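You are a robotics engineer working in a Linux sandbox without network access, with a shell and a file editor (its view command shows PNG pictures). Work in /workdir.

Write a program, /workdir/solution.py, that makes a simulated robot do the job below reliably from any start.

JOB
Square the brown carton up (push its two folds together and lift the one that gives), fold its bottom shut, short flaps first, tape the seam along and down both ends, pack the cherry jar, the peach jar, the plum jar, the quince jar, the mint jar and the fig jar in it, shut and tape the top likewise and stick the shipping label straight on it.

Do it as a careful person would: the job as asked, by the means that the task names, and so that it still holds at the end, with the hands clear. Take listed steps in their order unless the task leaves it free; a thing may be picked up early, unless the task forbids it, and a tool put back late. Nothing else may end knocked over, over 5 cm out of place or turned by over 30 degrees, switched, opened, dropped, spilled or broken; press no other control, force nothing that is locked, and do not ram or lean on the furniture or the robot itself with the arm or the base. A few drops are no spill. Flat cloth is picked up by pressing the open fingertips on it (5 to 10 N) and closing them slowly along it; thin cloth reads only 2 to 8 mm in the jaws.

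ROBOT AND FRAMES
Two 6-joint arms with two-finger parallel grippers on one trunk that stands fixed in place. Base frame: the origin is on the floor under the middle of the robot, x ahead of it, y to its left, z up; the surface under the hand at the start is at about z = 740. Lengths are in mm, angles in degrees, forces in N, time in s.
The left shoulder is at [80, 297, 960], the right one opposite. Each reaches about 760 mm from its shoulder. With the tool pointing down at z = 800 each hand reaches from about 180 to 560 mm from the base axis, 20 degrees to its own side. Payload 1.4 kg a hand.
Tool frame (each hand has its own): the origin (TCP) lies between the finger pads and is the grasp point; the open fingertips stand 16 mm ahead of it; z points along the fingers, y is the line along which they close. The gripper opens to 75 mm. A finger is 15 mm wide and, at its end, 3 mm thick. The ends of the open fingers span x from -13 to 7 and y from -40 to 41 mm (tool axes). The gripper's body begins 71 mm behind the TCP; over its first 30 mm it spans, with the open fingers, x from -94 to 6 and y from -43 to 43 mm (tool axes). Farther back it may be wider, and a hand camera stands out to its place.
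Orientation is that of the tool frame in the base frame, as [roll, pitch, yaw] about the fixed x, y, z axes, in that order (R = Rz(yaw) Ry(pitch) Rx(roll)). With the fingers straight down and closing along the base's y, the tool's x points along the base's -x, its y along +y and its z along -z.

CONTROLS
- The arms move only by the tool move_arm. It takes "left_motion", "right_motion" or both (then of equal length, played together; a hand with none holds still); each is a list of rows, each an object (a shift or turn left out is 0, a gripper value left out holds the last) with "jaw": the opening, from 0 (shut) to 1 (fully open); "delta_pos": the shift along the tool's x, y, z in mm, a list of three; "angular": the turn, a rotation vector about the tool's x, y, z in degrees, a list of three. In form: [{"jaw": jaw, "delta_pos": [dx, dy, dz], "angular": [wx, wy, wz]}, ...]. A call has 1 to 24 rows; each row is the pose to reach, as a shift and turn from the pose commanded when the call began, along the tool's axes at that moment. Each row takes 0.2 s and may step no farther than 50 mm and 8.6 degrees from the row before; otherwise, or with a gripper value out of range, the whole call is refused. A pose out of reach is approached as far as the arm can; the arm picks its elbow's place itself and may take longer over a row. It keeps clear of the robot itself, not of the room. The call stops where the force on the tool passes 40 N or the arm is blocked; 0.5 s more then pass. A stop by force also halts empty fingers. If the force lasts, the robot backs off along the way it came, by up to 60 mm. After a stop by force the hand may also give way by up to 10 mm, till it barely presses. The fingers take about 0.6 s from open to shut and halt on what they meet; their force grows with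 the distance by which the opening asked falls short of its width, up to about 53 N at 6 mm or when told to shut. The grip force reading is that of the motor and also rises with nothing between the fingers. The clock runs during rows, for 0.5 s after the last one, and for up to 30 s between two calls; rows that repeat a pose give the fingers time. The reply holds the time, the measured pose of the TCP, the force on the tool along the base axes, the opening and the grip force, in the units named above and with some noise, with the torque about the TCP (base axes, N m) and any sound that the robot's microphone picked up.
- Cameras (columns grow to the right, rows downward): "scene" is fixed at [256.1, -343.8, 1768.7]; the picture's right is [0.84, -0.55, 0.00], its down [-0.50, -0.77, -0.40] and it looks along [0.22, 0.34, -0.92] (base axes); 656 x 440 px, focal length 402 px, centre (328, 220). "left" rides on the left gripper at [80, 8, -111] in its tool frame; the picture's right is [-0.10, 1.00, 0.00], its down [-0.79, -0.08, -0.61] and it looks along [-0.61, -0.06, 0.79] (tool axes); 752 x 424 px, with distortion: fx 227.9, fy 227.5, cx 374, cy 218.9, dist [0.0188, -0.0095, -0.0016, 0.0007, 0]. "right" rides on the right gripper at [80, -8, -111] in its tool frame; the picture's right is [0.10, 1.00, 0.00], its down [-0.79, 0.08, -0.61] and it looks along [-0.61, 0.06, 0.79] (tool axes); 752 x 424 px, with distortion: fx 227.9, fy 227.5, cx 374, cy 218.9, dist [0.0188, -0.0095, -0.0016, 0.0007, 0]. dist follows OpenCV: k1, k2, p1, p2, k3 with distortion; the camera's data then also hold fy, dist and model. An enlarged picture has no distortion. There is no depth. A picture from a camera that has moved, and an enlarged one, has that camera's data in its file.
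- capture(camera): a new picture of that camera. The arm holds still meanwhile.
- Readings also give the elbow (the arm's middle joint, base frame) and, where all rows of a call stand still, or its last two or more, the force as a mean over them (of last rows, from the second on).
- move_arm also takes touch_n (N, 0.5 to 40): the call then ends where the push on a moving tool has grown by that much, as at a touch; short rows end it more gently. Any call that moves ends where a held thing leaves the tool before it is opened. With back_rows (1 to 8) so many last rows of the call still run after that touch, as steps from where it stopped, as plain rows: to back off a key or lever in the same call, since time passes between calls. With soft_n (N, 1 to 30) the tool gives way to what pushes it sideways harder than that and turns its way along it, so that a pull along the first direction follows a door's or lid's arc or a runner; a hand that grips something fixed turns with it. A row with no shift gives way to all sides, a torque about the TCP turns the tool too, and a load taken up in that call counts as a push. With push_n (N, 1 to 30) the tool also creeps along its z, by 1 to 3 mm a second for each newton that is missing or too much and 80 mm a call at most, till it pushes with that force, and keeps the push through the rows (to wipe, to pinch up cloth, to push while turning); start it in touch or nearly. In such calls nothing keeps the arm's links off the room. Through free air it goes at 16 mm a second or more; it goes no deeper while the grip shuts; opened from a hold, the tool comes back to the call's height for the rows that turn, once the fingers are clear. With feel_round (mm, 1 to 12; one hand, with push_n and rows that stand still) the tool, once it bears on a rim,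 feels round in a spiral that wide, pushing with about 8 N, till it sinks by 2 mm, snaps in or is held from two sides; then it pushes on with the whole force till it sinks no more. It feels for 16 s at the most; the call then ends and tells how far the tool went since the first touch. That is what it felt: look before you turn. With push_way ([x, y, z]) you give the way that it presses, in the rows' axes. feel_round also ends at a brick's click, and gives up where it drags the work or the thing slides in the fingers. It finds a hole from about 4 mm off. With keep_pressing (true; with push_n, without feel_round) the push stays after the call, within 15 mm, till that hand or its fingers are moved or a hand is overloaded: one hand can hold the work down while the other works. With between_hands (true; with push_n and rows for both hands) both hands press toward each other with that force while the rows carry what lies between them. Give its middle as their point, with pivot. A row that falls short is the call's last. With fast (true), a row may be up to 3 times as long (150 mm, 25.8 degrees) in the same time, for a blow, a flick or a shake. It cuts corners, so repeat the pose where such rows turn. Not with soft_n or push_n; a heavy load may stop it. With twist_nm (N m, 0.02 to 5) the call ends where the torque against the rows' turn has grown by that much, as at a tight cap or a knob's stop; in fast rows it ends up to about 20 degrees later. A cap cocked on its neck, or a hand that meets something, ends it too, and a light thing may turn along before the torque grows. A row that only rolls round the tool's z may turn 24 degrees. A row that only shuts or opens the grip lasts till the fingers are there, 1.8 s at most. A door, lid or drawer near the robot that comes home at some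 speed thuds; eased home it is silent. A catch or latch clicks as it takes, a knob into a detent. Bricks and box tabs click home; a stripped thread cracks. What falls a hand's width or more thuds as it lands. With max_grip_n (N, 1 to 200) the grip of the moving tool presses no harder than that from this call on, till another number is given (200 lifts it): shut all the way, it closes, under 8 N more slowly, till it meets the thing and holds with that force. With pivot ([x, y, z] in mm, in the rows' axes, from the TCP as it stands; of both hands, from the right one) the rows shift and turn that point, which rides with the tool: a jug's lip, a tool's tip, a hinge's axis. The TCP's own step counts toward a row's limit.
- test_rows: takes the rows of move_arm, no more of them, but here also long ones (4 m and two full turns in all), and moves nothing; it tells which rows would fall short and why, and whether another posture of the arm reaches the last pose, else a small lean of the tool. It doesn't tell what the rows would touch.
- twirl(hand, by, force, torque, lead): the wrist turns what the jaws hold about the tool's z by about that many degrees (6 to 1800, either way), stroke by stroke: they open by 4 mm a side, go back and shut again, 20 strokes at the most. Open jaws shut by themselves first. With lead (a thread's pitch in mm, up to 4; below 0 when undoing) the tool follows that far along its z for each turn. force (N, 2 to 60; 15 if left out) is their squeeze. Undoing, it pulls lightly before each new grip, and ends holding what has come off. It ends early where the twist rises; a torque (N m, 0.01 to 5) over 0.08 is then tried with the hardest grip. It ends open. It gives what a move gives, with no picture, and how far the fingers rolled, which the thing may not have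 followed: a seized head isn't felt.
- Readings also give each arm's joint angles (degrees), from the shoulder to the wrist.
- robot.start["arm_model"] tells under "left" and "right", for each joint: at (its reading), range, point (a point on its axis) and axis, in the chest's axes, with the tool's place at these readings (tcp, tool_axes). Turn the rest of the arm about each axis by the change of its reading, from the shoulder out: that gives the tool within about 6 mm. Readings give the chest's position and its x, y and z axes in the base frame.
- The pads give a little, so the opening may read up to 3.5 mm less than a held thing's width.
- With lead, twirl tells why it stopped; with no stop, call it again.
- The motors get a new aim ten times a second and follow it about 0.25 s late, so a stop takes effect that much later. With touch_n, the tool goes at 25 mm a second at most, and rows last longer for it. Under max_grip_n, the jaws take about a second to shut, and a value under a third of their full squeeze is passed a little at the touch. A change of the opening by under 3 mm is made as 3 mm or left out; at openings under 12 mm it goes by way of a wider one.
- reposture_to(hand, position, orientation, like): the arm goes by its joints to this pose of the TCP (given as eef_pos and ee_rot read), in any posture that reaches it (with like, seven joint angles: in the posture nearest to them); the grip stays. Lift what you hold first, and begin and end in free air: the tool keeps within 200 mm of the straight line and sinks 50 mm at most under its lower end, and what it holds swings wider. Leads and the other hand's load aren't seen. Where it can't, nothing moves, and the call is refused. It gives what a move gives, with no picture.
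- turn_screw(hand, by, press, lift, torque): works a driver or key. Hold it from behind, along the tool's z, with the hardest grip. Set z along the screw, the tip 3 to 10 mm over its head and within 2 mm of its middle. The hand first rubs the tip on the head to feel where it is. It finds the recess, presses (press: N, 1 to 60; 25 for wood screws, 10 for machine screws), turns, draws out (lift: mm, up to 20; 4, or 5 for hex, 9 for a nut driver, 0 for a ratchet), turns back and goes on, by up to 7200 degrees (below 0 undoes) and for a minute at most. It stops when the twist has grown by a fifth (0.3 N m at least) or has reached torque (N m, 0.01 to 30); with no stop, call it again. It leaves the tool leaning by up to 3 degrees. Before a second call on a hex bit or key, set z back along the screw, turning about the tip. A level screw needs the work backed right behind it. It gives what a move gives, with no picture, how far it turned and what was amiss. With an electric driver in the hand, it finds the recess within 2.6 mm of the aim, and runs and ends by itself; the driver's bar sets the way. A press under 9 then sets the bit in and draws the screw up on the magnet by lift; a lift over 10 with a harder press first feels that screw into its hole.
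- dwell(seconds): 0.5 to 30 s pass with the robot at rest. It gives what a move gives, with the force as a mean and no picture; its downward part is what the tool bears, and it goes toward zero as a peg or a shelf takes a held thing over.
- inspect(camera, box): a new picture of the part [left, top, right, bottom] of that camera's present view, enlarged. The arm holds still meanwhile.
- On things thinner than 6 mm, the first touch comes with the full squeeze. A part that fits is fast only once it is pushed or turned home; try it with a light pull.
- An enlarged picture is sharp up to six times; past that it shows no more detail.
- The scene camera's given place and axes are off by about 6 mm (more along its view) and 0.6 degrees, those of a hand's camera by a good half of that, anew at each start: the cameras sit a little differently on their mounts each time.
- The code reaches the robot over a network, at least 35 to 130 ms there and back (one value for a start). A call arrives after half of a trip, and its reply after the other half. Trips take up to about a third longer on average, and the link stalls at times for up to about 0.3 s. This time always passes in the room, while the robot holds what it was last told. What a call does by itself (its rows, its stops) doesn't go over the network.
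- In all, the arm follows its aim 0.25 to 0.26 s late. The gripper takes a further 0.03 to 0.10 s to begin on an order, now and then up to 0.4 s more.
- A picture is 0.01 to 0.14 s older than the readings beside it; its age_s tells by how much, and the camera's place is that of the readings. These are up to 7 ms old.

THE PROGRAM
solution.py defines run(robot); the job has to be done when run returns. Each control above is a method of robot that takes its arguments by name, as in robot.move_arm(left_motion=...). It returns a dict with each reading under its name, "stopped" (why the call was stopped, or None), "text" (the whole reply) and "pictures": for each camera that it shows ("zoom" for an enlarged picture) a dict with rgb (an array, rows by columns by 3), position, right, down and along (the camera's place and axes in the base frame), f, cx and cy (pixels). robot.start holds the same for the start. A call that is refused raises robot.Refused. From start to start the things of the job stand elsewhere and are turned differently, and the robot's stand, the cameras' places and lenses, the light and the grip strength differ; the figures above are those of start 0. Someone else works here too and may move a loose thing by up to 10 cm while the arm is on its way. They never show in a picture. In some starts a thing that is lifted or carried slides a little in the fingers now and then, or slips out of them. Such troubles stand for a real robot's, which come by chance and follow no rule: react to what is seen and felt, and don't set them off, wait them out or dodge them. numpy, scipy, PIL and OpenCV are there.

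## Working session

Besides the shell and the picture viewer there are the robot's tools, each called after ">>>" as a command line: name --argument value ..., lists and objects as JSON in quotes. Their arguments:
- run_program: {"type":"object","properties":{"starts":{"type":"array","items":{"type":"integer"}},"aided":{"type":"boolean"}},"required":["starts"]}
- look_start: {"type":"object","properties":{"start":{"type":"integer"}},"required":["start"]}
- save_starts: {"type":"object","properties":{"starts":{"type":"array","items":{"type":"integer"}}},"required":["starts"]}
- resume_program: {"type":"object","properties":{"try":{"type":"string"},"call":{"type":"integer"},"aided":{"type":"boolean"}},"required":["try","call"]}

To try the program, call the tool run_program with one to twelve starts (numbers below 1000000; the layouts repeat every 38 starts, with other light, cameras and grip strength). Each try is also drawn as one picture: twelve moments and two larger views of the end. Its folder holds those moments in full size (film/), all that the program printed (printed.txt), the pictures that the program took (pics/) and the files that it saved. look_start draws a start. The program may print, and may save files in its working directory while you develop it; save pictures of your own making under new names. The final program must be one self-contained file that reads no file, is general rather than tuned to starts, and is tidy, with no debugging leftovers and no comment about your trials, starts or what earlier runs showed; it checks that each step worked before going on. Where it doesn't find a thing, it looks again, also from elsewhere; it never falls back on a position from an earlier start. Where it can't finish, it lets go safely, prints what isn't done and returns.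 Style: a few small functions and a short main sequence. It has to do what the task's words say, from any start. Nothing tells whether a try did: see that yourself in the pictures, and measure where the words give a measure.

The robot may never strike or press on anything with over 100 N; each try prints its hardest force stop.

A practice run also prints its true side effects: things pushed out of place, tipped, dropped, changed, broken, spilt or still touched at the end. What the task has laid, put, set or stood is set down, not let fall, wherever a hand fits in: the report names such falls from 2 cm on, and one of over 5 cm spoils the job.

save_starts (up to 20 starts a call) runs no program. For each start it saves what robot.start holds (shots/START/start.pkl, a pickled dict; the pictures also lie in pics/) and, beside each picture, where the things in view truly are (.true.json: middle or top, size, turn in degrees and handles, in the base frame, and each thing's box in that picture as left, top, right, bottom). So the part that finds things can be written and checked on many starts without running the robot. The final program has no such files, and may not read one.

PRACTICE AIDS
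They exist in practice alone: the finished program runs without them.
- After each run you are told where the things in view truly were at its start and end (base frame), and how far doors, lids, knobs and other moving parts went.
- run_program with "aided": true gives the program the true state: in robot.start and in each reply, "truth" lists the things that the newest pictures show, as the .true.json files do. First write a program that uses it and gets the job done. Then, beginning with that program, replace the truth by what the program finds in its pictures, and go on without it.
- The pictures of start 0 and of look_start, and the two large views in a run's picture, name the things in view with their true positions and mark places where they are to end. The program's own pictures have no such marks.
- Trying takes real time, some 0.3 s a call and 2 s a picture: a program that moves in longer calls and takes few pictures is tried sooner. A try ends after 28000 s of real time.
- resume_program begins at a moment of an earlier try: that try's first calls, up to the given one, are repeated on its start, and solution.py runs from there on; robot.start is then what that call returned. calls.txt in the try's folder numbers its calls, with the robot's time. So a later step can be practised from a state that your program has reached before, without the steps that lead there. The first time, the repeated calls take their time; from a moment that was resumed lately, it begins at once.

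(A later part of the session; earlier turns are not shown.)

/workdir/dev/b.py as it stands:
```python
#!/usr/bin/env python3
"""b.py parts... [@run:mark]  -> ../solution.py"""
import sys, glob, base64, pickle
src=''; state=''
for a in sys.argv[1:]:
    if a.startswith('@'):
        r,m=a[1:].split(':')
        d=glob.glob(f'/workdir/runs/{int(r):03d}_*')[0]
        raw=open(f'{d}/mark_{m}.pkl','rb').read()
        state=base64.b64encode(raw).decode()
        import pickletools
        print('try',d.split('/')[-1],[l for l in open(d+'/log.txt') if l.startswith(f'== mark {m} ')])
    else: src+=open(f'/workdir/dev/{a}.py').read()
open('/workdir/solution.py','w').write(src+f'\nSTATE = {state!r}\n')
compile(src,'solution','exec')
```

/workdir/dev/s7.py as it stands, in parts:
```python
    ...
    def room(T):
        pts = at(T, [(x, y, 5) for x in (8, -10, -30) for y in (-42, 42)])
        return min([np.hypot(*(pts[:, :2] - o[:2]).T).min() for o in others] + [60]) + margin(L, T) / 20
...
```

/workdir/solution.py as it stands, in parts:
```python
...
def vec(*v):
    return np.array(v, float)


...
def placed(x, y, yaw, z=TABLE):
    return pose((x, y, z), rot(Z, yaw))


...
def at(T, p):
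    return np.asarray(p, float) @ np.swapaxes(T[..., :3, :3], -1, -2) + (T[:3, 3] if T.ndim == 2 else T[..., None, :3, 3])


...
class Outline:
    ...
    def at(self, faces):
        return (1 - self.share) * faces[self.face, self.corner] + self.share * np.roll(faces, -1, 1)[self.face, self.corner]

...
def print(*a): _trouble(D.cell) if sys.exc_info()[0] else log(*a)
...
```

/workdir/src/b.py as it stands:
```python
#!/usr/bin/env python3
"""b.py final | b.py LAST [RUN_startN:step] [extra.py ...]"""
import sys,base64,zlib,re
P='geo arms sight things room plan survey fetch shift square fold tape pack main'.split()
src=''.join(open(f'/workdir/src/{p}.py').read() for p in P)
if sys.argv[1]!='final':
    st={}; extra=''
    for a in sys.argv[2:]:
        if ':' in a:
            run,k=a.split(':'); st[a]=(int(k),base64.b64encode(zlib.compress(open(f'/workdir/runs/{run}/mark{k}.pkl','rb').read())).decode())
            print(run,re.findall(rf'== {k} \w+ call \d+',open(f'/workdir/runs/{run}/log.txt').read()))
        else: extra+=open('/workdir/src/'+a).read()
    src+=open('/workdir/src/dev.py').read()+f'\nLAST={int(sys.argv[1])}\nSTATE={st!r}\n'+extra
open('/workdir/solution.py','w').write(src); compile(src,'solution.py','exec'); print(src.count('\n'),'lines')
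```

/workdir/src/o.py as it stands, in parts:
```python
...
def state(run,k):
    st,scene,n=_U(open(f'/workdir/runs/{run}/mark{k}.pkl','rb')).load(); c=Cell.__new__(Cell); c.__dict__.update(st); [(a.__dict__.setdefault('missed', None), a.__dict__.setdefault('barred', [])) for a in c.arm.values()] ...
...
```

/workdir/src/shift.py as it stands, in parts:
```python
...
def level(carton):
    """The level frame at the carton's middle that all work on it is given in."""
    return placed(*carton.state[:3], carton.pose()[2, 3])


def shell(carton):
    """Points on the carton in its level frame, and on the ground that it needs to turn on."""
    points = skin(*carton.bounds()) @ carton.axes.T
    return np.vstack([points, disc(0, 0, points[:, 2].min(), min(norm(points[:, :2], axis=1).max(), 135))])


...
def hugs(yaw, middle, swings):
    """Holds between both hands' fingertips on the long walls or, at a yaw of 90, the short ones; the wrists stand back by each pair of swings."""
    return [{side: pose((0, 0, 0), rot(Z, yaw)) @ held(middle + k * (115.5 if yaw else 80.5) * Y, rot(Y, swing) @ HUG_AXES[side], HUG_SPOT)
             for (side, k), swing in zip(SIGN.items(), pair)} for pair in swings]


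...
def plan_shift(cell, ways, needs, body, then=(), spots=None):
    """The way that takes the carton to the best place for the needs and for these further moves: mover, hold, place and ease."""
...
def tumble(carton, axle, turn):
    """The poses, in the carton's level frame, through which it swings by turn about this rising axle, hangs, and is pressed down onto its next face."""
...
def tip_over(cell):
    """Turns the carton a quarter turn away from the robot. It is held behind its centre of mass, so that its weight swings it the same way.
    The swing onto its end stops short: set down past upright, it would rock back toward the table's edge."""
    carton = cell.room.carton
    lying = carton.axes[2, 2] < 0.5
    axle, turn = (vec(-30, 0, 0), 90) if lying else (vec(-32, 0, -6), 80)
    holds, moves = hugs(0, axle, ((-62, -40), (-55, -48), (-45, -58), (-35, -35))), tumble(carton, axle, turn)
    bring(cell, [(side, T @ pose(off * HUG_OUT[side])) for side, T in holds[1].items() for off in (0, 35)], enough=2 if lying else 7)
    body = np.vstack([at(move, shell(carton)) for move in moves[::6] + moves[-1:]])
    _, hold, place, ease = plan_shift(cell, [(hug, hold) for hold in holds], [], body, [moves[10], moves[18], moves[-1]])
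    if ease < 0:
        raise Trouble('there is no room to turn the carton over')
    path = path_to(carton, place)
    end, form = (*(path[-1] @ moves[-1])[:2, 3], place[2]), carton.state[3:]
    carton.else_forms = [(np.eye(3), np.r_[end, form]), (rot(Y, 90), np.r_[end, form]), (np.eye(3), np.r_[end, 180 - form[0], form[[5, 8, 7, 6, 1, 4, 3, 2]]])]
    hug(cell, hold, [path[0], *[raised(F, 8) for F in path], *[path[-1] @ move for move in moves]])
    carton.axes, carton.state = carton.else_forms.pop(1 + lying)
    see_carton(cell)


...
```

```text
truly, at the start (base frame, mm): cherry jar middle [428.0, 518.0, 770.0], turned 159.0 degrees; brown carton inside top [495.0, 178.0, 818.0], turned -106.0 degrees; peach jar middle [567.0, 446.0, 770.0], turned 19.0 degrees; plum jar middle [513.0, 344.0, 770.0], turned -144.0 degrees; quince jar middle [702.0, 381.0, 770.0], turned 27.0 degrees; mint jar middle [733.0, 120.0, 770.0], turned -150.0 degrees; fig jar middle [679.0, 488.0, 770.0], turned -12.0 degrees; shipping label middle [539.0, -361.0, 815.0], turned -113.0 degrees; brown carton back bottom flap middle [410.0, 47.0, 751.0], turned to 0.0 degrees (shut 90.0, open 0.0); brown carton back wall middle [490.0, 23.0, 751.0], turned to 178.0 degrees (shut 90.0, open 0.0); brown carton left bottom flap middle [466.0, 223.0, 748.0], turned to 0.0 degrees (shut 90.0, open 0.0); brown carton front bottom flap middle [453.0, 191.0, 742.0], turned to 0.0 degrees (shut 90.0, open 0.0); brown carton left wall middle [543.0, 201.0, 748.0], turned to 2.0 degrees (shut 90.0, open 0.0); brown carton back top flap middle [571.0, 0.0, 751.0], turned to 0.0 degrees (shut 90.0, open 0.0); brown carton left top flap middle [620.0, 178.0, 748.0], turned to 0.0 degrees (shut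 90.0, open 0.0); brown carton front top flap middle [613.0, 143.0, 742.0], turned to 0.0 degrees (shut 90.0, open 0.0)
truly, at the end (base frame, mm): brown carton middle [411.0, 46.0, 787.0], turned 3.0 degrees; cherry jar middle [438.0, 424.0, 770.0], turned 155.0 degrees; brown carton inside top [416.0, -31.0, 748.0], turned 3.0 degrees; peach jar middle [380.0, 455.0, 770.0], turned 31.0 degrees; plum jar middle [487.0, 360.0, 770.0], turned 141.0 degrees; quince jar middle [397.0, 568.0, 770.0], turned -40.0 degrees; mint jar middle [397.0, 396.0, 770.0], turned -61.0 degrees; fig jar middle [484.0, 450.0, 770.0], turned 9.0 degrees; shipping label middle [539.0, -361.0, 815.0], turned -113.0 degrees; brown carton back top flap middle [421.0, -107.0, 871.0], turned to 0.7 degrees (shut 90.0, open 0.0); brown carton left top flap middle [305.0, -38.0, 867.0], turned to 0.1 degrees (shut 90.0, open 0.0); brown carton front top flap middle [411.0, 46.0, 871.0], turned to -0.3 degrees (shut 90.0, open 0.0); brown carton back wall middle [421.0, -108.0, 787.0], turned to 90.4 degrees (shut 90.0, open 0.0); brown carton left wall middle [305.0, -38.0, 787.0], turned to 89.6 degrees (shut 90.0, open 0.0); brown carton right top flap middle [528.0, -24.0, 867.0], turned to 0.5 degrees (shut 90.0, open 0.0); brown carton left bottom flap middle [343.0, -35.0, 747.0], turned to 91.7 degrees (shut 90.0, open 0.0)
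truly, parts that move: brown carton back bottom flap turns from 90 (shut) to 0 (open) degrees: 0 at the start, -41.4 to 90.8 on the way, 90.2 at the end; brown carton back wall turns from 90 (shut) to 0 (open) degrees: 178 at the start, 45 to 178 on the way, 90.4 at the end; brown carton left bottom flap turns from 90 (shut) to 0 (open) degrees: 0 at the start, 0 to 147.9 on the way, 91.7 at the end; brown carton front bottom flap turns from 90 (shut) to 0 (open) degrees: 0 at the start, 0 to 90.8 on the way, 90.4 at the end; brown carton left wall turns from 90 (shut) to 0 (open) degrees: 2 at the start, 2 to 135 on the way, 89.6 at the end; brown carton back top flap turns from 90 (shut) to 0 (open) degrees: 0 at the start, -2.6 to 1.2 on the way, 0.7 at the end; brown carton left top flap turns from 90 (shut) to 0 (open) degrees: 0 at the start, -1.4 to 0.1 on the way, 0.1 at the end; brown carton front top flap turns from 90 (shut) to 0 (open) degrees: 0 at the start, -3.9 to 3.8 on the way, -0.3 at the end

start 19: the program ran to its end; ended at 795 s after 406 calls; force stops 0; side effects: none; picture: runs/130_start19/film.png
truly, at the start (base frame, mm): brown carton middle [326.0, 8.0, 742.0], turned -56.0 degrees; cherry jar middle [320.0, 257.0, 770.0], turned -24.0 degrees; brown carton inside top [294.0, -15.0, 818.0], turned -56.0 degrees; peach jar middle [448.0, 304.0, 770.0], turned 121.0 degrees; plum jar middle [228.0, 360.0, 770.0], turned 112.0 degrees; quince jar middle [373.0, 386.0, 770.0], turned -76.0 degrees; mint jar middle [442.0, 208.0, 770.0], turned -79.0 degrees; fig jar middle [562.0, 304.0, 770.0], turned -13.0 degrees; shipping label middle [357.0, -545.0, 815.0], turned -66.0 degrees; brown carton left bottom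 flap middle [240.0, -8.0, 748.0], turned to 0.0 degrees (shut 90.0, open 0.0); brown carton front bottom flap middle [257.0, -39.0, 742.0], turned to 0.0 degrees (shut 90.0, open 0.0); brown carton left wall middle [307.0, 37.0, 748.0], turned to 2.0 degrees (shut 90.0, open 0.0); brown carton back bottom flap middle [340.0, -164.0, 751.0], turned to 0.0 degrees (shut 90.0, open 0.0); brown carton back wall middle [410.0, -117.0, 751.0], turned to 178.0 degrees (shut 90.0, open 0.0); brown carton left top flap middle [373.0, 81.0, 748.0], turned to 0.0 degrees (shut 90.0, open 0.0); brown carton front top flap middle [396.0, 54.0, 742.0], turned to 0.0 degrees (shut 90.0, open 0.0)
truly, at the end (base frame, mm): brown carton middle [393.0, 105.0, 787.0], turned -2.0 degrees; cherry jar middle [454.0, 476.0, 770.0], turned 101.0 degrees; brown carton inside top [390.0, 28.0, 748.0], turned -2.0 degrees; peach jar middle [266.0, 528.0, 770.0], turned 139.0 degrees; plum jar middle [477.0, 388.0, 770.0], turned 74.0 degrees; quince jar middle [373.0, 386.0, 770.0], turned -76.0 degrees; mint jar middle [333.0, 547.0, 770.0], turned 70.0 degrees; fig jar middle [412.0, 551.0, 770.0], turned -69.0 degrees; shipping label middle [357.0, -545.0, 815.0], turned -66.0 degrees; brown carton front top flap middle [393.0, 105.0, 871.0], turned to 0.2 degrees (shut 90.0, open 0.0); brown carton left top flap middle [281.0, 32.0, 867.0], turned to 0.0 degrees (shut 90.0, open 0.0); brown carton back top flap middle [393.0, -48.0, 871.0], turned to 0.1 degrees (shut 90.0, open 0.0); brown carton left wall middle [281.0, 32.0, 788.0], turned to 87.5 degrees (shut 90.0, open 0.0); brown carton back wall middle [393.0, -49.0, 788.0], turned to 92.5 degrees (shut 90.0, open 0.0); brown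 carton right top flap middle [504.0, 24.0, 867.0], turned to 0.4 degrees (shut 90.0, open 0.0); brown carton left bottom flap middle [319.0, 32.0, 746.0], turned to 89.9 degrees (shut 90.0, open 0.0)
truly, parts that move: brown carton left bottom flap turns from 90 (shut) to 0 (open) degrees: 0 at the start, 0 to 151 on the way, 89.9 at the end; brown carton front bottom flap turns from 90 (shut) to 0 (open) degrees: 0 at the start, 0 to 90.4 on the way, 90.2 at the end; brown carton left wall turns from 90 (shut) to 0 (open) degrees: 2 at the start, 2 to 135 on the way, 87.5 at the end; brown carton back bottom flap turns from 90 (shut) to 0 (open) degrees: 0 at the start, -42.2 to 90.4 on the way, 89.9 at the end; brown carton back wall turns from 90 (shut) to 0 (open) degrees: 178 at the start, 45 to 178 on the way, 92.5 at the end; brown carton left top flap turns from 90 (shut) to 0 (open) degrees: 0 at the start, -0.4 to 0.5 on the way, 0 at the end; brown carton front top flap turns from 90 (shut) to 0 (open) degrees: 0 at the start, -1.2 to 2 on the way, 0.2 at the end; brown carton back top flap turns from 90 (shut) to 0 (open) degrees: 0 at the start, -6.3 to 2 on the way, 0.1 at the end

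start 36: the program ran to its end; ended at 752 s after 368 calls; force stops 0; side effects: none; picture: runs/130_start36/film.png
truly, at the start (base frame, mm): cherry jar middle [312.0, 432.0, 770.0], turned -76.0 degrees; brown carton inside top [361.0, 186.0, 818.0], turned -108.0 degrees; peach jar middle [661.0, 442.0, 770.0], turned -49.0 degrees; plum jar middle [404.0, 337.0, 770.0], turned 84.0 degrees; quince jar middle [419.0, 505.0, 770.0], turned 121.0 degrees; mint jar middle [488.0, 421.0, 770.0], turned 19.0 degrees; fig jar middle [568.0, 334.0, 770.0], turned 135.0 degrees; shipping label middle [473.0, -397.0, 815.0], turned -57.0 degrees; brown carton back bottom flap middle [271.0, 58.0, 751.0], turned to 0.0 degrees (shut 90.0, open 0.0); brown carton back wall middle [351.0, 31.0, 751.0], turned to 178.0 degrees (shut 90.0, open 0.0); brown carton back top flap middle [430.0, 5.0, 751.0], turned to 0.0 degrees (shut 90.0, open 0.0); brown carton left bottom flap middle [333.0, 232.0, 748.0], turned to 0.0 degrees (shut 90.0, open 0.0); brown carton front bottom flap middle [319.0, 200.0, 742.0], turned to 0.0 degrees (shut 90.0, open 0.0); brown carton left wall middle [409.0, 207.0, 748.0], turned to 2.0 degrees (shut 90.0, open 0.0); brown carton front top flap middle [478.0, 147.0, 742.0], turned to 0.0 degrees (shut 90.0, open 0.0); brown carton left top flap middle [485.0, 181.0, 748.0], turned to 0.0 degrees (shut 90.0, open 0.0)
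truly, at the end (base frame, mm): brown carton middle [394.0, 103.0, 787.0], turned -4.0 degrees; cherry jar middle [312.0, 432.0, 770.0], turned -76.0 degrees; brown carton inside top [388.0, 26.0, 748.0], turned -4.0 degrees; peach jar middle [335.0, 570.0, 770.0], turned -115.0 degrees; plum jar middle [404.0, 337.0, 770.0], turned 84.0 degrees; quince jar middle [419.0, 505.0, 770.0], turned 121.0 degrees; mint jar middle [488.0, 421.0, 770.0], turned 19.0 degrees; fig jar middle [406.0, 573.0, 770.0], turned 8.0 degrees; shipping label middle [473.0, -397.0, 815.0], turned -57.0 degrees; brown carton front top flap middle [394.0, 104.0, 871.0], turned to -0.4 degrees (shut 90.0, open 0.0); brown carton left top flap middle [280.0, 34.0, 868.0], turned to 0.0 degrees (shut 90.0, open 0.0); brown carton back top flap middle [389.0, -50.0, 872.0], turned to 1.0 degrees (shut 90.0, open 0.0); brown carton left wall middle [280.0, 34.0, 788.0], turned to 87.5 degrees (shut 90.0, open 0.0); brown carton back wall middle [389.0, -51.0, 788.0], turned to 92.5 degrees (shut 90.0, open 0.0); brown carton right top flap middle [503.0, 19.0, 868.0], turned to 0.1 degrees (shut 90.0, open 0.0); brown carton left bottom flap middle [318.0, 33.0, 746.0], turned to 89.9 degrees (shut 90.0, open 0.0)
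truly, parts that move: brown carton back bottom flap turns from 90 (shut) to 0 (open) degrees: 0 at the start, -39.9 to 90.4 on the way, 89.9 at the end; brown carton back wall turns from 90 (shut) to 0 (open) degrees: 178 at the start, 45 to 178 on the way, 92.5 at the end; brown carton back top flap turns from 90 (shut) to 0 (open) degrees: 0 at the start, -3 to 2 on the way, 1 at the end; brown carton left bottom flap turns from 90 (shut) to 0 (open) degrees: 0 at the start, 0 to 150.4 on the way, 89.9 at the end; brown carton front bottom flap turns from 90 (shut) to 0 (open) degrees: 0 at the start, 0 to 90.4 on the way, 90.2 at the end; brown carton left wall turns from 90 (shut) to 0 (open) degrees: 2 at the start, 2 to 135 on the way, 87.5 at the end; brown carton front top flap turns from 90 (shut) to 0 (open) degrees: 0 at the start, -0.8 to 3.7 on the way, -0.4 at the end; brown carton left top flap turns from 90 (shut) to 0 (open) degrees: 0 at the start, -2 to 0 on the way, 0 at the end

start 22: the program ran to its end; ended at 851 s after 409 calls; force stops 0; side effects: none; picture: runs/130_start22/film.png
truly, at the start (base frame, mm): brown carton middle [340.0, 10.0, 742.0], turned -90.0 degrees; cherry jar middle [418.0, 389.0, 770.0], turned -39.0 degrees; brown carton inside top [300.0, 10.0, 818.0], turned -90.0 degrees; peach jar middle [244.0, 246.0, 770.0], turned -80.0 degrees; plum jar middle [536.0, 202.0, 770.0], turned -174.0 degrees; quince jar middle [280.0, 325.0, 770.0], turned -24.0 degrees; mint jar middle [446.0, 301.0, 770.0], turned 9.0 degrees; fig jar middle [514.0, -36.0, 770.0], turned -65.0 degrees; shipping label middle [425.0, -490.0, 815.0], turned -90.0 degrees; brown carton back bottom flap middle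 [256.0, -140.0, 751.0], turned to 0.0 degrees (shut 90.0, open 0.0); brown carton front bottom flap middle [256.0, 10.0, 742.0], turned to 0.0 degrees (shut 90.0, open 0.0); brown carton back wall middle [340.0, -140.0, 751.0], turned to 178.0 degrees (shut 90.0, open 0.0); brown carton left bottom flap middle [260.0, 45.0, 748.0], turned to 0.0 degrees (shut 90.0, open 0.0); brown carton left wall middle [340.0, 45.0, 748.0], turned to 2.0 degrees (shut 90.0, open 0.0); brown carton back top flap middle [424.0, -140.0, 751.0], turned to 0.0 degrees (shut 90.0, open 0.0); brown carton front top flap middle [424.0, 10.0, 742.0], turned to 0.0 degrees (shut 90.0, open 0.0)
truly, at the end (base frame, mm): brown carton middle [389.0, 107.0, 787.0], turned -2.0 degrees; cherry jar middle [418.0, 389.0, 770.0], turned -39.0 degrees; brown carton inside top [386.0, 30.0, 748.0], turned -2.0 degrees; peach jar middle [455.0, 476.0, 770.0], turned 98.0 degrees; plum jar middle [341.0, 498.0, 770.0], turned 121.0 degrees; quince jar middle [280.0, 325.0, 770.0], turned -24.0 degrees; mint jar middle [264.0, 546.0, 770.0], turned 16.0 degrees; fig jar middle [406.0, 546.0, 770.0], turned -6.0 degrees; shipping label middle [425.0, -490.0, 815.0], turned -90.0 degrees; brown carton front top flap middle [389.0, 107.0, 871.0], turned to -0.3 degrees (shut 90.0, open 0.0); brown carton left top flap middle [278.0, 33.0, 868.0], turned to 0.4 degrees (shut 90.0, open 0.0); brown carton back top flap middle [390.0, -46.0, 872.0], turned to 0.7 degrees (shut 90.0, open 0.0); brown carton left wall middle [278.0, 33.0, 788.0], turned to 87.6 degrees (shut 90.0, open 0.0); brown carton back wall middle [390.0, -47.0, 788.0], turned to 92.4 degrees (shut 90.0, open 0.0); brown carton right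 top flap middle [501.0, 27.0, 868.0], turned to -0.3 degrees (shut 90.0, open 0.0); brown carton left bottom flap middle [316.0, 33.0, 746.0], turned to 89.9 degrees (shut 90.0, open 0.0)
truly, parts that move: brown carton back bottom flap turns from 90 (shut) to 0 (open) degrees: 0 at the start, -42.7 to 90.4 on the way, 89.8 at the end; brown carton front bottom flap turns from 90 (shut) to 0 (open) degrees: 0 at the start, 0 to 90.4 on the way, 90.2 at the end; brown carton back wall turns from 90 (shut) to 0 (open) degrees: 178 at the start, 45 to 178 on the way, 92.4 at the end; brown carton left bottom flap turns from 90 (shut) to 0 (open) degrees: 0 at the start, 0 to 150.8 on the way, 89.9 at the end; brown carton left wall turns from 90 (shut) to 0 (open) degrees: 2 at the start, 2 to 135 on the way, 87.6 at the end; brown carton back top flap turns from 90 (shut) to 0 (open) degrees: 0 at the start, -4.6 to 1.9 on the way, 0.7 at the end; brown carton front top flap turns from 90 (shut) to 0 (open) degrees: 0 at the start, -2.9 to 3.9 on the way, -0.3 at the end; brown carton left top flap turns from 90 (shut) to 0 (open) degrees: 0 at the start, -1.4 to 0.5 on the way, 0.4 at the end

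start 73: the program ran to its end; ended at 908 s after 440 calls; force stops 0; side effects: none; picture: runs/130_start73/film.png
truly, at the start (base frame, mm): brown carton middle [426.0, 64.0, 742.0], turned -71.0 degrees; cherry jar middle [578.0, 305.0, 770.0], turned -104.0 degrees; brown carton inside top [389.0, 51.0, 818.0], turned -71.0 degrees; peach jar middle [342.0, 344.0, 770.0], turned 15.0 degrees; plum jar middle [462.0, 274.0, 770.0], turned -93.0 degrees; quince jar middle [594.0, 395.0, 770.0], turned 3.0 degrees; mint jar middle [627.0, 211.0, 770.0], turned -112.0 degrees; fig jar middle [382.0, 244.0, 770.0], turned -151.0 degrees; shipping label middle [552.0, -469.0, 815.0], turned -84.0 degrees; brown carton front bottom flap middle [347.0, 36.0, 742.0], turned to 0.0 degrees (shut 90.0, open 0.0); brown carton left bottom flap middle [339.0, 71.0, 748.0], turned to 0.0 degrees (shut 90.0, open 0.0); brown carton back bottom flap middle [396.0, -106.0, 751.0], turned to 0.0 degrees (shut 90.0, open 0.0); brown carton left wall middle [415.0, 97.0, 748.0], turned to 2.0 degrees (shut 90.0, open 0.0); brown carton back wall middle [475.0, -78.0, 751.0], turned to 178.0 degrees (shut 90.0, open 0.0); brown carton left top flap middle [490.0, 123.0, 748.0], turned to 0.0 degrees (shut 90.0, open 0.0); brown carton front top flap middle [506.0, 91.0, 742.0], turned to 0.0 degrees (shut 90.0, open 0.0)
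truly, at the end (base frame, mm): brown carton middle [379.0, 114.0, 787.0], turned -2.0 degrees; cherry jar middle [338.0, 496.0, 770.0], turned -162.0 degrees; brown carton inside top [376.0, 37.0, 748.0], turned -2.0 degrees; peach jar middle [342.0, 344.0, 770.0], turned 15.0 degrees; plum jar middle [367.0, 419.0, 770.0], turned 23.0 degrees; quince jar middle [444.0, 479.0, 770.0], turned 93.0 degrees; mint jar middle [399.0, 553.0, 770.0], turned -158.0 degrees; fig jar middle [459.0, 410.0, 770.0], turned -64.0 degrees; shipping label middle [552.0, -469.0, 815.0], turned -84.0 degrees; brown carton front top flap middle [379.0, 114.0, 871.0], turned to -0.5 degrees (shut 90.0, open 0.0); brown carton left top flap middle [268.0, 41.0, 868.0], turned to 0.4 degrees (shut 90.0, open 0.0); brown carton back top flap middle [380.0, -39.0, 872.0], turned to 0.9 degrees (shut 90.0, open 0.0); brown carton left wall middle [268.0, 40.0, 788.0], turned to 87.4 degrees (shut 90.0, open 0.0); brown carton back wall middle [380.0, -40.0, 788.0], turned to 92.6 degrees (shut 90.0, open 0.0); brown carton right top flap middle [491.0, 34.0, 868.0], turned to 0.6 degrees (shut 90.0, open 0.0); brown carton left bottom flap middle [306.0, 41.0, 746.0], turned to 89.9 degrees (shut 90.0, open 0.0)
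truly, parts that move: brown carton front bottom flap turns from 90 (shut) to 0 (open) degrees: 0 at the start, 0 to 90.4 on the way, 90.2 at the end; brown carton left bottom flap turns from 90 (shut) to 0 (open) degrees: 0 at the start, 0 to 148.6 on the way, 89.9 at the end; brown carton back bottom flap turns from 90 (shut) to 0 (open) degrees: 0 at the start, -43 to 90.4 on the way, 89.8 at the end; brown carton left wall turns from 90 (shut) to 0 (open) degrees: 2 at the start, 2 to 135 on the way, 87.4 at the end; brown carton back wall turns from 90 (shut) to 0 (open) degrees: 178 at the start, 45 to 178 on the way, 92.6 at the end; brown carton left top flap turns from 90 (shut) to 0 (open) degrees: 0 at the start, -0.5 to 0.5 on the way, 0.4 at the end; brown carton front top flap turns from 90 (shut) to 0 (open) degrees: 0 at the start, -2.2 to 3 on the way, -0.5 at the end; brown carton right bottom flap turns from 90 (shut) to 0 (open) degrees: -0 at the start, -0.1 to 151.4 on the way, 89.9 at the end

start 68: the program ran to its end; ended at 807 s after 394 calls; force stops 0; side effects: none; picture: runs/130_start68/film.png
truly, at the start (base frame, mm): cherry jar middle [300.0, 463.0, 770.0], turned -118.0 degrees; brown carton inside top [451.0, 110.0, 818.0], turned -102.0 degrees; peach jar middle [497.0, 355.0, 770.0], turned 46.0 degrees; plum jar middle [684.0, 399.0, 770.0], turned -91.0 degrees; quince jar middle [631.0, 313.0, 770.0], turned -127.0 degrees; mint jar middle [477.0, 267.0, 770.0], turned -96.0 degrees; fig jar middle [516.0, 443.0, 770.0], turned -106.0 degrees; shipping label middle [559.0, -413.0, 815.0], turned -112.0 degrees; brown carton back bottom flap middle [376.0, -27.0, 751.0], turned to 0.0 degrees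 (shut 90.0, open 0.0); brown carton right bottom flap middle [372.0, -62.0, 744.0], turned to -0.0 degrees (shut 90.0, open 0.0); brown carton back wall middle [458.0, -45.0, 751.0], turned to 178.0 degrees (shut 90.0, open 0.0); brown carton front bottom flap middle [408.0, 119.0, 742.0], turned to 0.0 degrees (shut 90.0, open 0.0); brown carton left bottom flap middle [419.0, 153.0, 748.0], turned to 0.0 degrees (shut 90.0, open 0.0); brown carton left wall middle [497.0, 136.0, 748.0], turned to 2.0 degrees (shut 90.0, open 0.0); brown carton back top flap middle [540.0, -63.0, 751.0], turned to 0.0 degrees (shut 90.0, open 0.0); red tape gun middle [448.0, -238.0, 769.0], turned 10.0 degrees
truly, at the end (base frame, mm): brown carton middle [376.0, 109.0, 787.0], turned 4.0 degrees; cherry jar middle [300.0, 463.0, 770.0], turned -118.0 degrees; brown carton inside top [381.0, 33.0, 748.0], turned 4.0 degrees; peach jar middle [497.0, 355.0, 770.0], turned 46.0 degrees; plum jar middle [356.0, 588.0, 770.0], turned -140.0 degrees; quince jar middle [402.0, 554.0, 770.0], turned -78.0 degrees; mint jar middle [294.0, 538.0, 770.0], turned -32.0 degrees; fig jar middle [453.0, 467.0, 770.0], turned 124.0 degrees; shipping label middle [559.0, -413.0, 815.0], turned -112.0 degrees; brown carton front top flap middle [376.0, 109.0, 871.0], turned to -0.3 degrees (shut 90.0, open 0.0); brown carton left top flap middle [272.0, 25.0, 867.0], turned to 1.1 degrees (shut 90.0, open 0.0); brown carton back top flap middle [390.0, -43.0, 871.0], turned to 0.8 degrees (shut 90.0, open 0.0); brown carton left wall middle [272.0, 25.0, 787.0], turned to 88.3 degrees (shut 90.0, open 0.0); brown carton right top flap middle [494.0, 40.0, 867.0], turned to 0.4 degrees (shut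 90.0, open 0.0); brown carton back wall middle [390.0, -44.0, 787.0], turned to 91.7 degrees (shut 90.0, open 0.0); brown carton front bottom flap middle [378.0, 71.0, 742.0], turned to 90.2 degrees (shut 90.0, open 0.0)
truly, parts that move: brown carton back bottom flap turns from 90 (shut) to 0 (open) degrees: 0 at the start, -42.4 to 90.4 on the way, 90 at the end; brown carton right bottom flap turns from 90 (shut) to 0 (open) degrees: -0 at the start, -0 to 152.6 on the way, 89.9 at the end; brown carton back wall turns from 90 (shut) to 0 (open) degrees: 178 at the start, 45 to 178 on the way, 91.7 at the end; brown carton front bottom flap turns from 90 (shut) to 0 (open) degrees: 0 at the start, 0 to 90.4 on the way, 90.2 at the end; brown carton left bottom flap turns from 90 (shut) to 0 (open) degrees: 0 at the start, 0 to 149.2 on the way, 89.9 at the end; brown carton left wall turns from 90 (shut) to 0 (open) degrees: 2 at the start, 2 to 135 on the way, 88.3 at the end; brown carton back top flap turns from 90 (shut) to 0 (open) degrees: 0 at the start, -4.7 to 2 on the way, 0.8 at the end; brown carton right wall turns from 90 (shut) to 0 (open) degrees: 2 at the start, 2 to 89.6 on the way, 88.3 at the end
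```

```bash
cd /workdir/runs; R=$(ls -d *_start68 | tail -1 | cut -c1-3); for d in ${R}_start*; do echo "## $d $(grep -o 'edge [0-9]*' $d/log.txt)"; grep -E 'TROUBLE|FAILED|STOP' $d/log.txt | cut -c1-150; awk '/^== 7/{p=1;next} /^== 8/{p=0} p' $d/log.txt | cut -c1-150 | grep -E 'shift|tilt|s7'; done
```

```text
## 130_start19 edge 185
 shift hug lr [425 -8 -36] to [425 -20 -2] ease 18
 shift hug lr [425 -19 -3] to [425 -10 -8] ease 16
 [373] tilt hang 93 at [404 -8 913] tips [-29 -0 15] ltf None
 [377] tilt down 90 at [408 -9 857] tips [-29 0 15] ltf None
 [380] tilt free 90 at [409 -8 854] tips [-35 1 16] ltf None
 shift hug lr [399 -5 -7] to [415 30 0] ease 14
 [394] tilt hang 199 at [381 27 864] tips [9 -2 29] ltf None
 [398] tilt down 180 at [393 27 787] tips [9 -1 31] ltf None
 [401] tilt free 180 at [393 27 788] tips [10 -1 27] ltf None
 [406] s7 est [385 26 -2 92 0 0 0 0] sup [0.93, 0.76, 0.95] true [393 28 787] az -1 up 1.00 btf:0 bw:92 ftf:0 lbf:90 ltf:0 lw:88 rtf:0
## 130_start22 edge 150
 [192] STOP ["right hand out of reach, approached as far as the arm can: row 5 (row 5: the arm would meet the robot's body; short by 3.0 mm and 3.0 de
 shift hug lr [423 53 -31] to [410 -180 0] ease 17
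 shift hug lr [407 -177 2] to [415 0 -2] ease 16
 [376] tilt hang 98 at [388 -0 908] tips [-32 0 12] ltf None
 [380] tilt down 91 at [393 -0 855] tips [-32 1 13] ltf None
 [383] tilt free 90 at [394 1 854] tips [-30 1 12] ltf None
 shift hug lr [391 -0 -1] to [415 30 0] ease 14
 [397] tilt hang 201 at [375 29 862] tips [4 -0 32] ltf None
 [401] tilt down 180 at [390 29 788] tips [4 -1 33] ltf None
 [404] tilt free 180 at [389 30 788] tips [7 -0 26] ltf None
 [409] s7 est [388 26 -2 92 0 0 0 0] sup [0.93, 0.81, 0.88] true [389 30 787] az -1 up 1.00 btf:1 bw:92 ftf:-0 lbf:90 ltf:0 lw:88 rtf:-0
## 130_start25 edge 285
TROUBLE 1 the jar is not in the fingers take:1215 < move_jar:1311 < clear_jars:1321
TROUBLE 2 the carton was moved confirm:1164 < hug:1467 < hug:2363 < bring:1543 < tip_over:1574 < turn_over:1590
 shift hug lr [417 12 -36] to [445 10 -8] ease 19
 shift hug lr [416 9 -36] to [445 10 -8] ease 19
 shift hug lr [441 9 -7] to [425 0 -8] ease 16
 [396] tilt hang 103 at [402 6 911] tips [-26 7 16] ltf None
 [400] tilt down 98 at [404 5 860] tips [-27 6 17] ltf None
 [403] tilt free 90 at [412 6 854] tips [-31 6 19] ltf None
 shift hug lr [401 0 -8] to [415 30 0] ease 14
 [417] tilt hang 214 at [376 33 868] tips [8 4 26] ltf None
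 [421] tilt down 180 at [395 32 787] tips [10 4 31] ltf None
 [424] tilt free 180 at [396 33 787] tips [13 3 27] ltf None
 [429] s7 est [386 25 -3 91 0 0 0 0] sup [0.86, 0.88, 0.89] true [395 34 787] az -2 up 1.00 btf:1 bw:92 ftf:-1 lbf:90 ltf:1 lw:88 rtf:0
## 130_start36 edge 236
 shift hug lr [463 -42 -34] to [470 -40 -12] ease 19
 shift hug lr [471 -40 -12] to [425 -10 -8] ease 16
 [335] tilt hang 97 at [402 -11 918] tips [-23 -3 14] ltf None
 [339] tilt down 94 at [405 -11 862] tips [-23 -2 14] ltf None
 [342] tilt free 90 at [408 -11 854] tips [-32 -1 16] ltf None
 shift hug lr [403 -11 -8] to [415 30 0] ease 14
 [356] tilt hang 209 at [376 26 870] tips [5 -4 23] ltf None
 [360] tilt down 180 at [392 26 788] tips [7 -4 28] ltf None
 [363] tilt free 180 at [392 26 788] tips [7 -2 26] ltf None
 [368] s7 est [389 27 -4 93 0 0 0 0] sup [0.83, 0.81, 0.0] true [391 27 787] az -3 up 1.00 btf:1 bw:92 ftf:-0 lbf:90 ltf:0 lw:88 rtf:0
## 130_start42 edge 288
 shift hug lr [430 21 -34] to [445 20 -8] ease 18
 shift hug lr [444 20 -7] to [425 0 -8] ease 16
 [361] tilt hang 110 at [392 1 912] tips [-27 -2 11] ltf None
 [365] tilt down 105 at [394 -1 860] tips [-27 -2 11] ltf None
 [368] tilt free 90 at [376 3 854] tips [-30 -3 -15] ltf None
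 shift hug lr [377 10 -8] to [440 20 -8] ease 18
 shift hug lr [433 18 -6] to [415 30 0] ease 14
 [395] tilt hang 227 at [365 27 872] tips [3 -3 28] ltf None
 [399] tilt down 175 at [366 26 797] tips [-21 -4 18] ltf None
 [402] tilt free 180 at [367 27 788] tips [-17 -3 27] ltf None
 [407] s7 est [365 28 -0 92 0 0 0 0] sup [0.93, 0.79, 0.94] true [367 28 788] az -0 up 1.00 btf:1 bw:92 fbf:90 ftf:-1 ltf:1 lw:88 rtf:0
## 130_start54 edge 321
 shift hug lr [481 -26 -33] to [520 -30 -30] ease 18
 shift hug lr [521 -30 -26] to [435 30 0] ease 13
 [390] tilt hang 104 at [413 31 917] tips [-21 1 17] ltf None
 [394] tilt down 103 at [416 31 862] tips [-21 1 19] ltf None
 [397] tilt free 90 at [395 29 854] tips [-30 -1 -6] ltf None
 shift hug lr [383 26 6] to [455 30 5] ease 19
 shift hug lr [450 24 6] to [435 40 0] ease 9
 [424] tilt hang 195 at [405 40 868] tips [10 1 23] ltf None
 [428] tilt down 180 at [417 40 788] tips [12 1 26] ltf None
 [431] tilt free 180 at [419 40 788] tips [15 0 23] ltf None
 [436] s7 est [400 36 1 93 0 0 0 0] sup [0.8, 0.69, 0.0] true [418 41 787] az 2 up 1.00 btf:0 bw:93 ftf:0 lbf:90 ltf:0 lw:87 rtf:0
## 130_start66 edge 187
 shift hug lr [476 -39 -31] to [475 -40 -15] ease 18
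 shift hug lr [477 -39 -13] to [425 -10 -8] ease 16
 [352] tilt hang 94 at [402 -5 912] tips [-29 4 12] ltf None
 [356] tilt down 92 at [405 -6 857] tips [-30 4 12] ltf None
 [359] tilt free 90 at [404 -4 854] tips [-31 3 11] ltf None
 shift hug lr [399 -8 -4] to [415 30 0] ease 14
 [373] tilt hang 159 at [400 33 863] tips [4 3 36] ltf None
 [377] tilt down 180 at [391 32 787] tips [4 2 33] ltf None
 [380] tilt free 180 at [390 33 787] tips [7 4 26] ltf None
 [385] s7 est [386 29 3 92 0 0 0 0] sup [0.9, 0.68, 0.9] true [390 33 787] az 4 up 1.00 btf:0 bw:92 fbf:90 ftf:-0 ltf:0 lw:88 rtf:0
## 130_start68 edge 242
 shift hug lr [460 -43 -34] to [475 -40 -15] ease 18
 shift hug lr [476 -39 -13] to [425 -10 -8] ease 16
 [361] tilt hang 83 at [401 -7 907] tips [-35 4 7] ltf None
 [365] tilt down 90 at [398 -6 857] tips [-31 3 7] ltf None
 [368] tilt free 90 at [399 -4 854] tips [-30 3 7] ltf None
 shift hug lr [395 -8 -4] to [415 30 0] ease 14
 [382] tilt hang 190 at [376 30 857] tips [0 3 37] ltf None
 [386] tilt down 180 at [383 30 787] tips [0 2 35] ltf None
 [389] tilt free 180 at [383 32 787] tips [1 3 26] ltf None
 [394] s7 est [381 28 4 91 0 0 0 0] sup [0.94, 0.91, 0.9] true [383 33 787] az 4 up 1.00 btf:1 bw:92 fbf:90 ftf:-0 ltf:1 lw:88 rtf:0
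## 130_start73 edge 293
 [301] STOP stopped in row 7 (right hand): the held thing left the tool; the commanded pose is no []
TROUBLE 1 stopped in row 7 (right hand): the held thing left check:340 < travel:1014 < tape_seam:2002
 shift hug lr [427 21 -33] to [445 20 -8] ease 16
 shift hug lr [444 19 -5] to [425 0 -8] ease 16
 [394] tilt hang 88 at [395 8 910] tips [-31 7 3] ltf None
 [398] tilt down 90 at [396 8 857] tips [-31 7 4] ltf None
 [401] tilt free 90 at [396 10 854] tips [-31 6 4] ltf None
 shift hug lr [395 3 -8] to [445 0 -8] ease 19
 shift hug lr [442 -4 -6] to [415 30 0] ease 14
 [428] tilt hang 205 at [365 35 864] tips [-4 6 33] ltf None
 [432] tilt down 180 at [379 36 788] tips [-3 6 29] ltf None
 [435] tilt free 180 at [380 36 788] tips [-3 6 22] ltf None
 [440] s7 est [378 27 -3 91 0 0 0 0] sup [0.81, 0.82, 0.87] true [380 37 787] az -1 up 1.00 btf:1 bw:93 ftf:-0 lbf:90 ltf:0 lw:87 rtf:1
## 130_start74 edge 238
 shift hug lr [466 -45 -34] to [470 -40 -12] ease 19
 shift hug lr [476 -42 -11] to [425 -10 -8] ease 16
 [331] tilt hang 99 at [399 -10 912] tips [-26 -3 14] ltf None
 [335] tilt down 95 at [402 -12 858] tips [-26 -4 14] ltf None
 [338] tilt free 90 at [390 -9 854] tips [-32 -4 -1] ltf None
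 shift hug lr [388 -5 -7] to [415 30 0] ease 14
 [354] tilt hang 212 at [375 25 866] tips [8 -5 25] ltf None
 [358] tilt down 180 at [393 25 788] tips [9 -5 30] ltf None
 [361] tilt free 180 at [393 26 788] tips [9 -4 25] ltf None
 [366] s7 est [391 28 -4 92 0 0 0 0] sup [0.88, 0.65, 0.88] true [393 26 787] az -3 up 1.00 btf:-0 bw:92 ftf:-0 lbf:90 ltf:1 lw:88 rtf:-0
## 130_start77 edge 335
 shift hug lr [466 -36 -33] to [475 -30 -15] ease 18
 shift hug lr [477 -32 -13] to [445 30 0] ease 12
 [373] tilt hang 90 at [417 29 912] tips [-28 0 7] ltf None
 [377] tilt down 90 at [419 27 859] tips [-28 -0 8] ltf None
 [380] tilt free 90 at [421 30 854] tips [-29 -2 9] ltf None
 shift hug lr [418 28 1] to [465 30 0] ease 19
 shift hug lr [464 27 1] to [445 -30 2] ease 7
 [407] tilt hang 205 at [401 -32 865] tips [0 -0 30] ltf None
 [411] tilt down 180 at [417 -32 787] tips [2 -1 31] ltf None
 [414] tilt free 180 at [416 -31 787] tips [2 -1 25] ltf None
 [419] s7 est [410 -31 4 89 0 0 0 0] sup [0.85, 0.83, 0.87] true [416 -31 787] az 4 up 1.00 btf:1 bw:90 ftf:-0 lbf:92 ltf:0 lw:90 rtf:0
## 130_start91 edge 295
 shift hug lr [435 26 -33] to [445 30 -8] ease 19
 shift hug lr [447 29 -6] to [430 30 -5] ease 15
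 [387] tilt hang 99 at [405 35 910] tips [-30 7 12] ltf None
 [391] tilt down 92 at [406 36 858] tips [-30 6 13] ltf None
 [394] tilt free 90 at [409 37 853] tips [-32 4 13] ltf None
 shift hug lr [405 33 -4] to [415 30 0] ease 14
 [408] tilt hang 213 at [371 33 866] tips [5 5 29] ltf None
 [412] tilt down 180 at [389 33 787] tips [4 5 32] ltf None
 [415] tilt free 180 at [389 34 787] tips [5 4 26] ltf None
 [420] s7 est [386 26 -2 92 0 0 0 0] sup [0.97, 0.61, 0.91] true [389 35 787] az -1 up 1.00 btf:1 bw:92 ftf:-0 lbf:90 ltf:0 lw:88 rtf:0
```

```bash
cd /workdir/src && ./e <<'E'
sub('shift.py','(vec(-32, 0, -6), 80)','(vec(-32, 0, -6), 75)')
sub('shift.py','''    The swing onto its end stops short: set down past upright, it would rock back toward the table's edge."""''','''    The swing onto its end stops short, since it runs ahead of the hands and, set down past upright, would rock back toward the table's edge."""''')
E
(OMP_NUM_THREADS=1 OPENBLAS_NUM_THREADS=1 timeout 300 python3 - <<'E'
from o import *
for run,st in {'130_start25':(441,9,-7),'130_start66':(477,-39,-13),'130_start77':(477,-32,-13),'130_start54':(521,-30,-26),'130_start22':(407,-177,2),'130_start19':(425,-19,-3)}.items():
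    cell=state(run,7); c=cell.room.carton; c.else_forms=[]; c.state[:3]=st
    for turn in (80,75):
        axle=vec(-32,0,-6); holds, moves = hugs(0, axle, ((-62, -40), (-55, -48), (-45, -58), (-35, -35))), tumble(c, axle, turn)
        body = np.vstack([at(move, shell(c)) for move in moves[::6] + moves[-1:]])
        _, hold, place, ease = plan_shift(cell, [(hug, hold) for hold in holds], [], body, [moves[10], moves[18], moves[-1]])
        print(run,turn,place,round(ease,1),len(moves),[round(at(level(c)@m,axle)[2]) for m in moves[-5:]], (placed(*place)@moves[-1])[:2,3], at(placed(*place)@moves[-1],axle)[:2])
E
); ./b.py final; cp ../solution.py final_131.txt; diff final_125.txt final_131.txt
```

```text
130_start25 80 [425.    0.   -7.5] 15.6 28 [940, 940, 907, 895, 884] [404.6   2.7] [393.3   4.2]
130_start25 75 [440.   10.   -7.5] 18.7 27 [940, 940, 907, 895, 884] [422.2  12.3] [408.3  14.2]
130_start66 80 [425.  -10.   -7.5] 15.6 28 [941, 941, 908, 896, 885] [404.6  -7.3] [393.3  -5.8]
130_start66 75 [445. -40. -10.] 18.2 27 [940, 940, 908, 896, 885] [427.4 -36.9] [413.5 -34.4]
130_start77 80 [445.  30.   0.] 11.7 28 [939, 939, 906, 894, 883] [424.5  30. ] [413.  30.]
130_start77 75 [460.    0.   -7.5] 15.8 27 [939, 939, 906, 894, 883] [442.2   2.3] [428.3   4.2]
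130_start54 80 [435.  30.   0.] 13.1 28 [941, 941, 908, 896, 885] [414.5  30. ] [403.  30.]
130_start54 75 [450.    0.   -7.5] 17.0 27 [941, 941, 908, 896, 885] [432.2   2.3] [418.3   4.2]
130_start22 80 [415.    0.   -2.5] 15.6 28 [941, 941, 908, 896, 885] [394.5   0.9] [383.    1.4]
130_start22 75 [415.  -40.   -2.5] 15.7 27 [941, 941, 908, 896, 885] [397.1 -39.2] [383.  -38.6]
130_start19 80 [425.  -10.   -7.5] 15.6 28 [942, 942, 909, 897, 886] [404.6  -7.3] [393.3  -5.8]
130_start19 75 [430.  -20.   -7.5] 17.2 27 [942, 942, 909, 897, 886] [412.2 -17.7] [398.3 -15.8]
2225 lines
1557,1558c1557,1558
< def tumble(carton, axle):
<     """The poses, in the carton's level frame, through which it swings a quarter turn about this rising axle, hangs, and is set down."""
---
> def tumble(carton, axle, turn):
>     """The poses, in the carton's level frame, through which it swings by turn about this rising axle, hangs, and is pressed down onto its next face."""
1562,1563c1562,1564
<     swing = [raised(P, lift) for P, lift in zip(poses, np.maximum.accumulate(heights) - heights + np.linspace(8, 14, len(poses)))]
<     return swing + swing[-1:] * 8 + [raised(poses[-1], 20), raised(poses[-1], 8), raised(poses[-1], -3)]
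---
>     swing = [raised(P, lift) for P, lift in zip(poses, np.maximum.accumulate(heights) - heights + np.linspace(8, 14, len(poses)))][:turn // 5 + 1]
>     down = raised(swing[-1], heights[-1] - at(swing[-1], axle)[2])
>     return swing + swing[-1:] * 8 + [raised(down, 20), raised(down, 8), raised(down, -3)]
1567c1568,1569
<     """Turns the carton a quarter turn away from the robot. It is held behind its centre of mass, so that its weight swings it the same way."""
---
>     """Turns the carton a quarter turn away from the robot. It is held behind its centre of mass, so that its weight swings it the same way.
>     The swing onto its end stops short, since it runs ahead of the hands and, set down past upright, would rock back toward the table's edge."""
1570,1571c1572,1573
<     axle = vec(-30, 0, 0) if lying else vec(-32, 0, -6)
<     holds, moves = hugs(0, axle, ((-62, -40), (-55, -48), (-45, -58), (-35, -35))), tumble(carton, axle)
---
>     axle, turn = (vec(-30, 0, 0), 90) if lying else (vec(-32, 0, -6), 75)
>     holds, moves = hugs(0, axle, ((-62, -40), (-55, -48), (-45, -58), (-35, -35))), tumble(carton, axle, turn)
```

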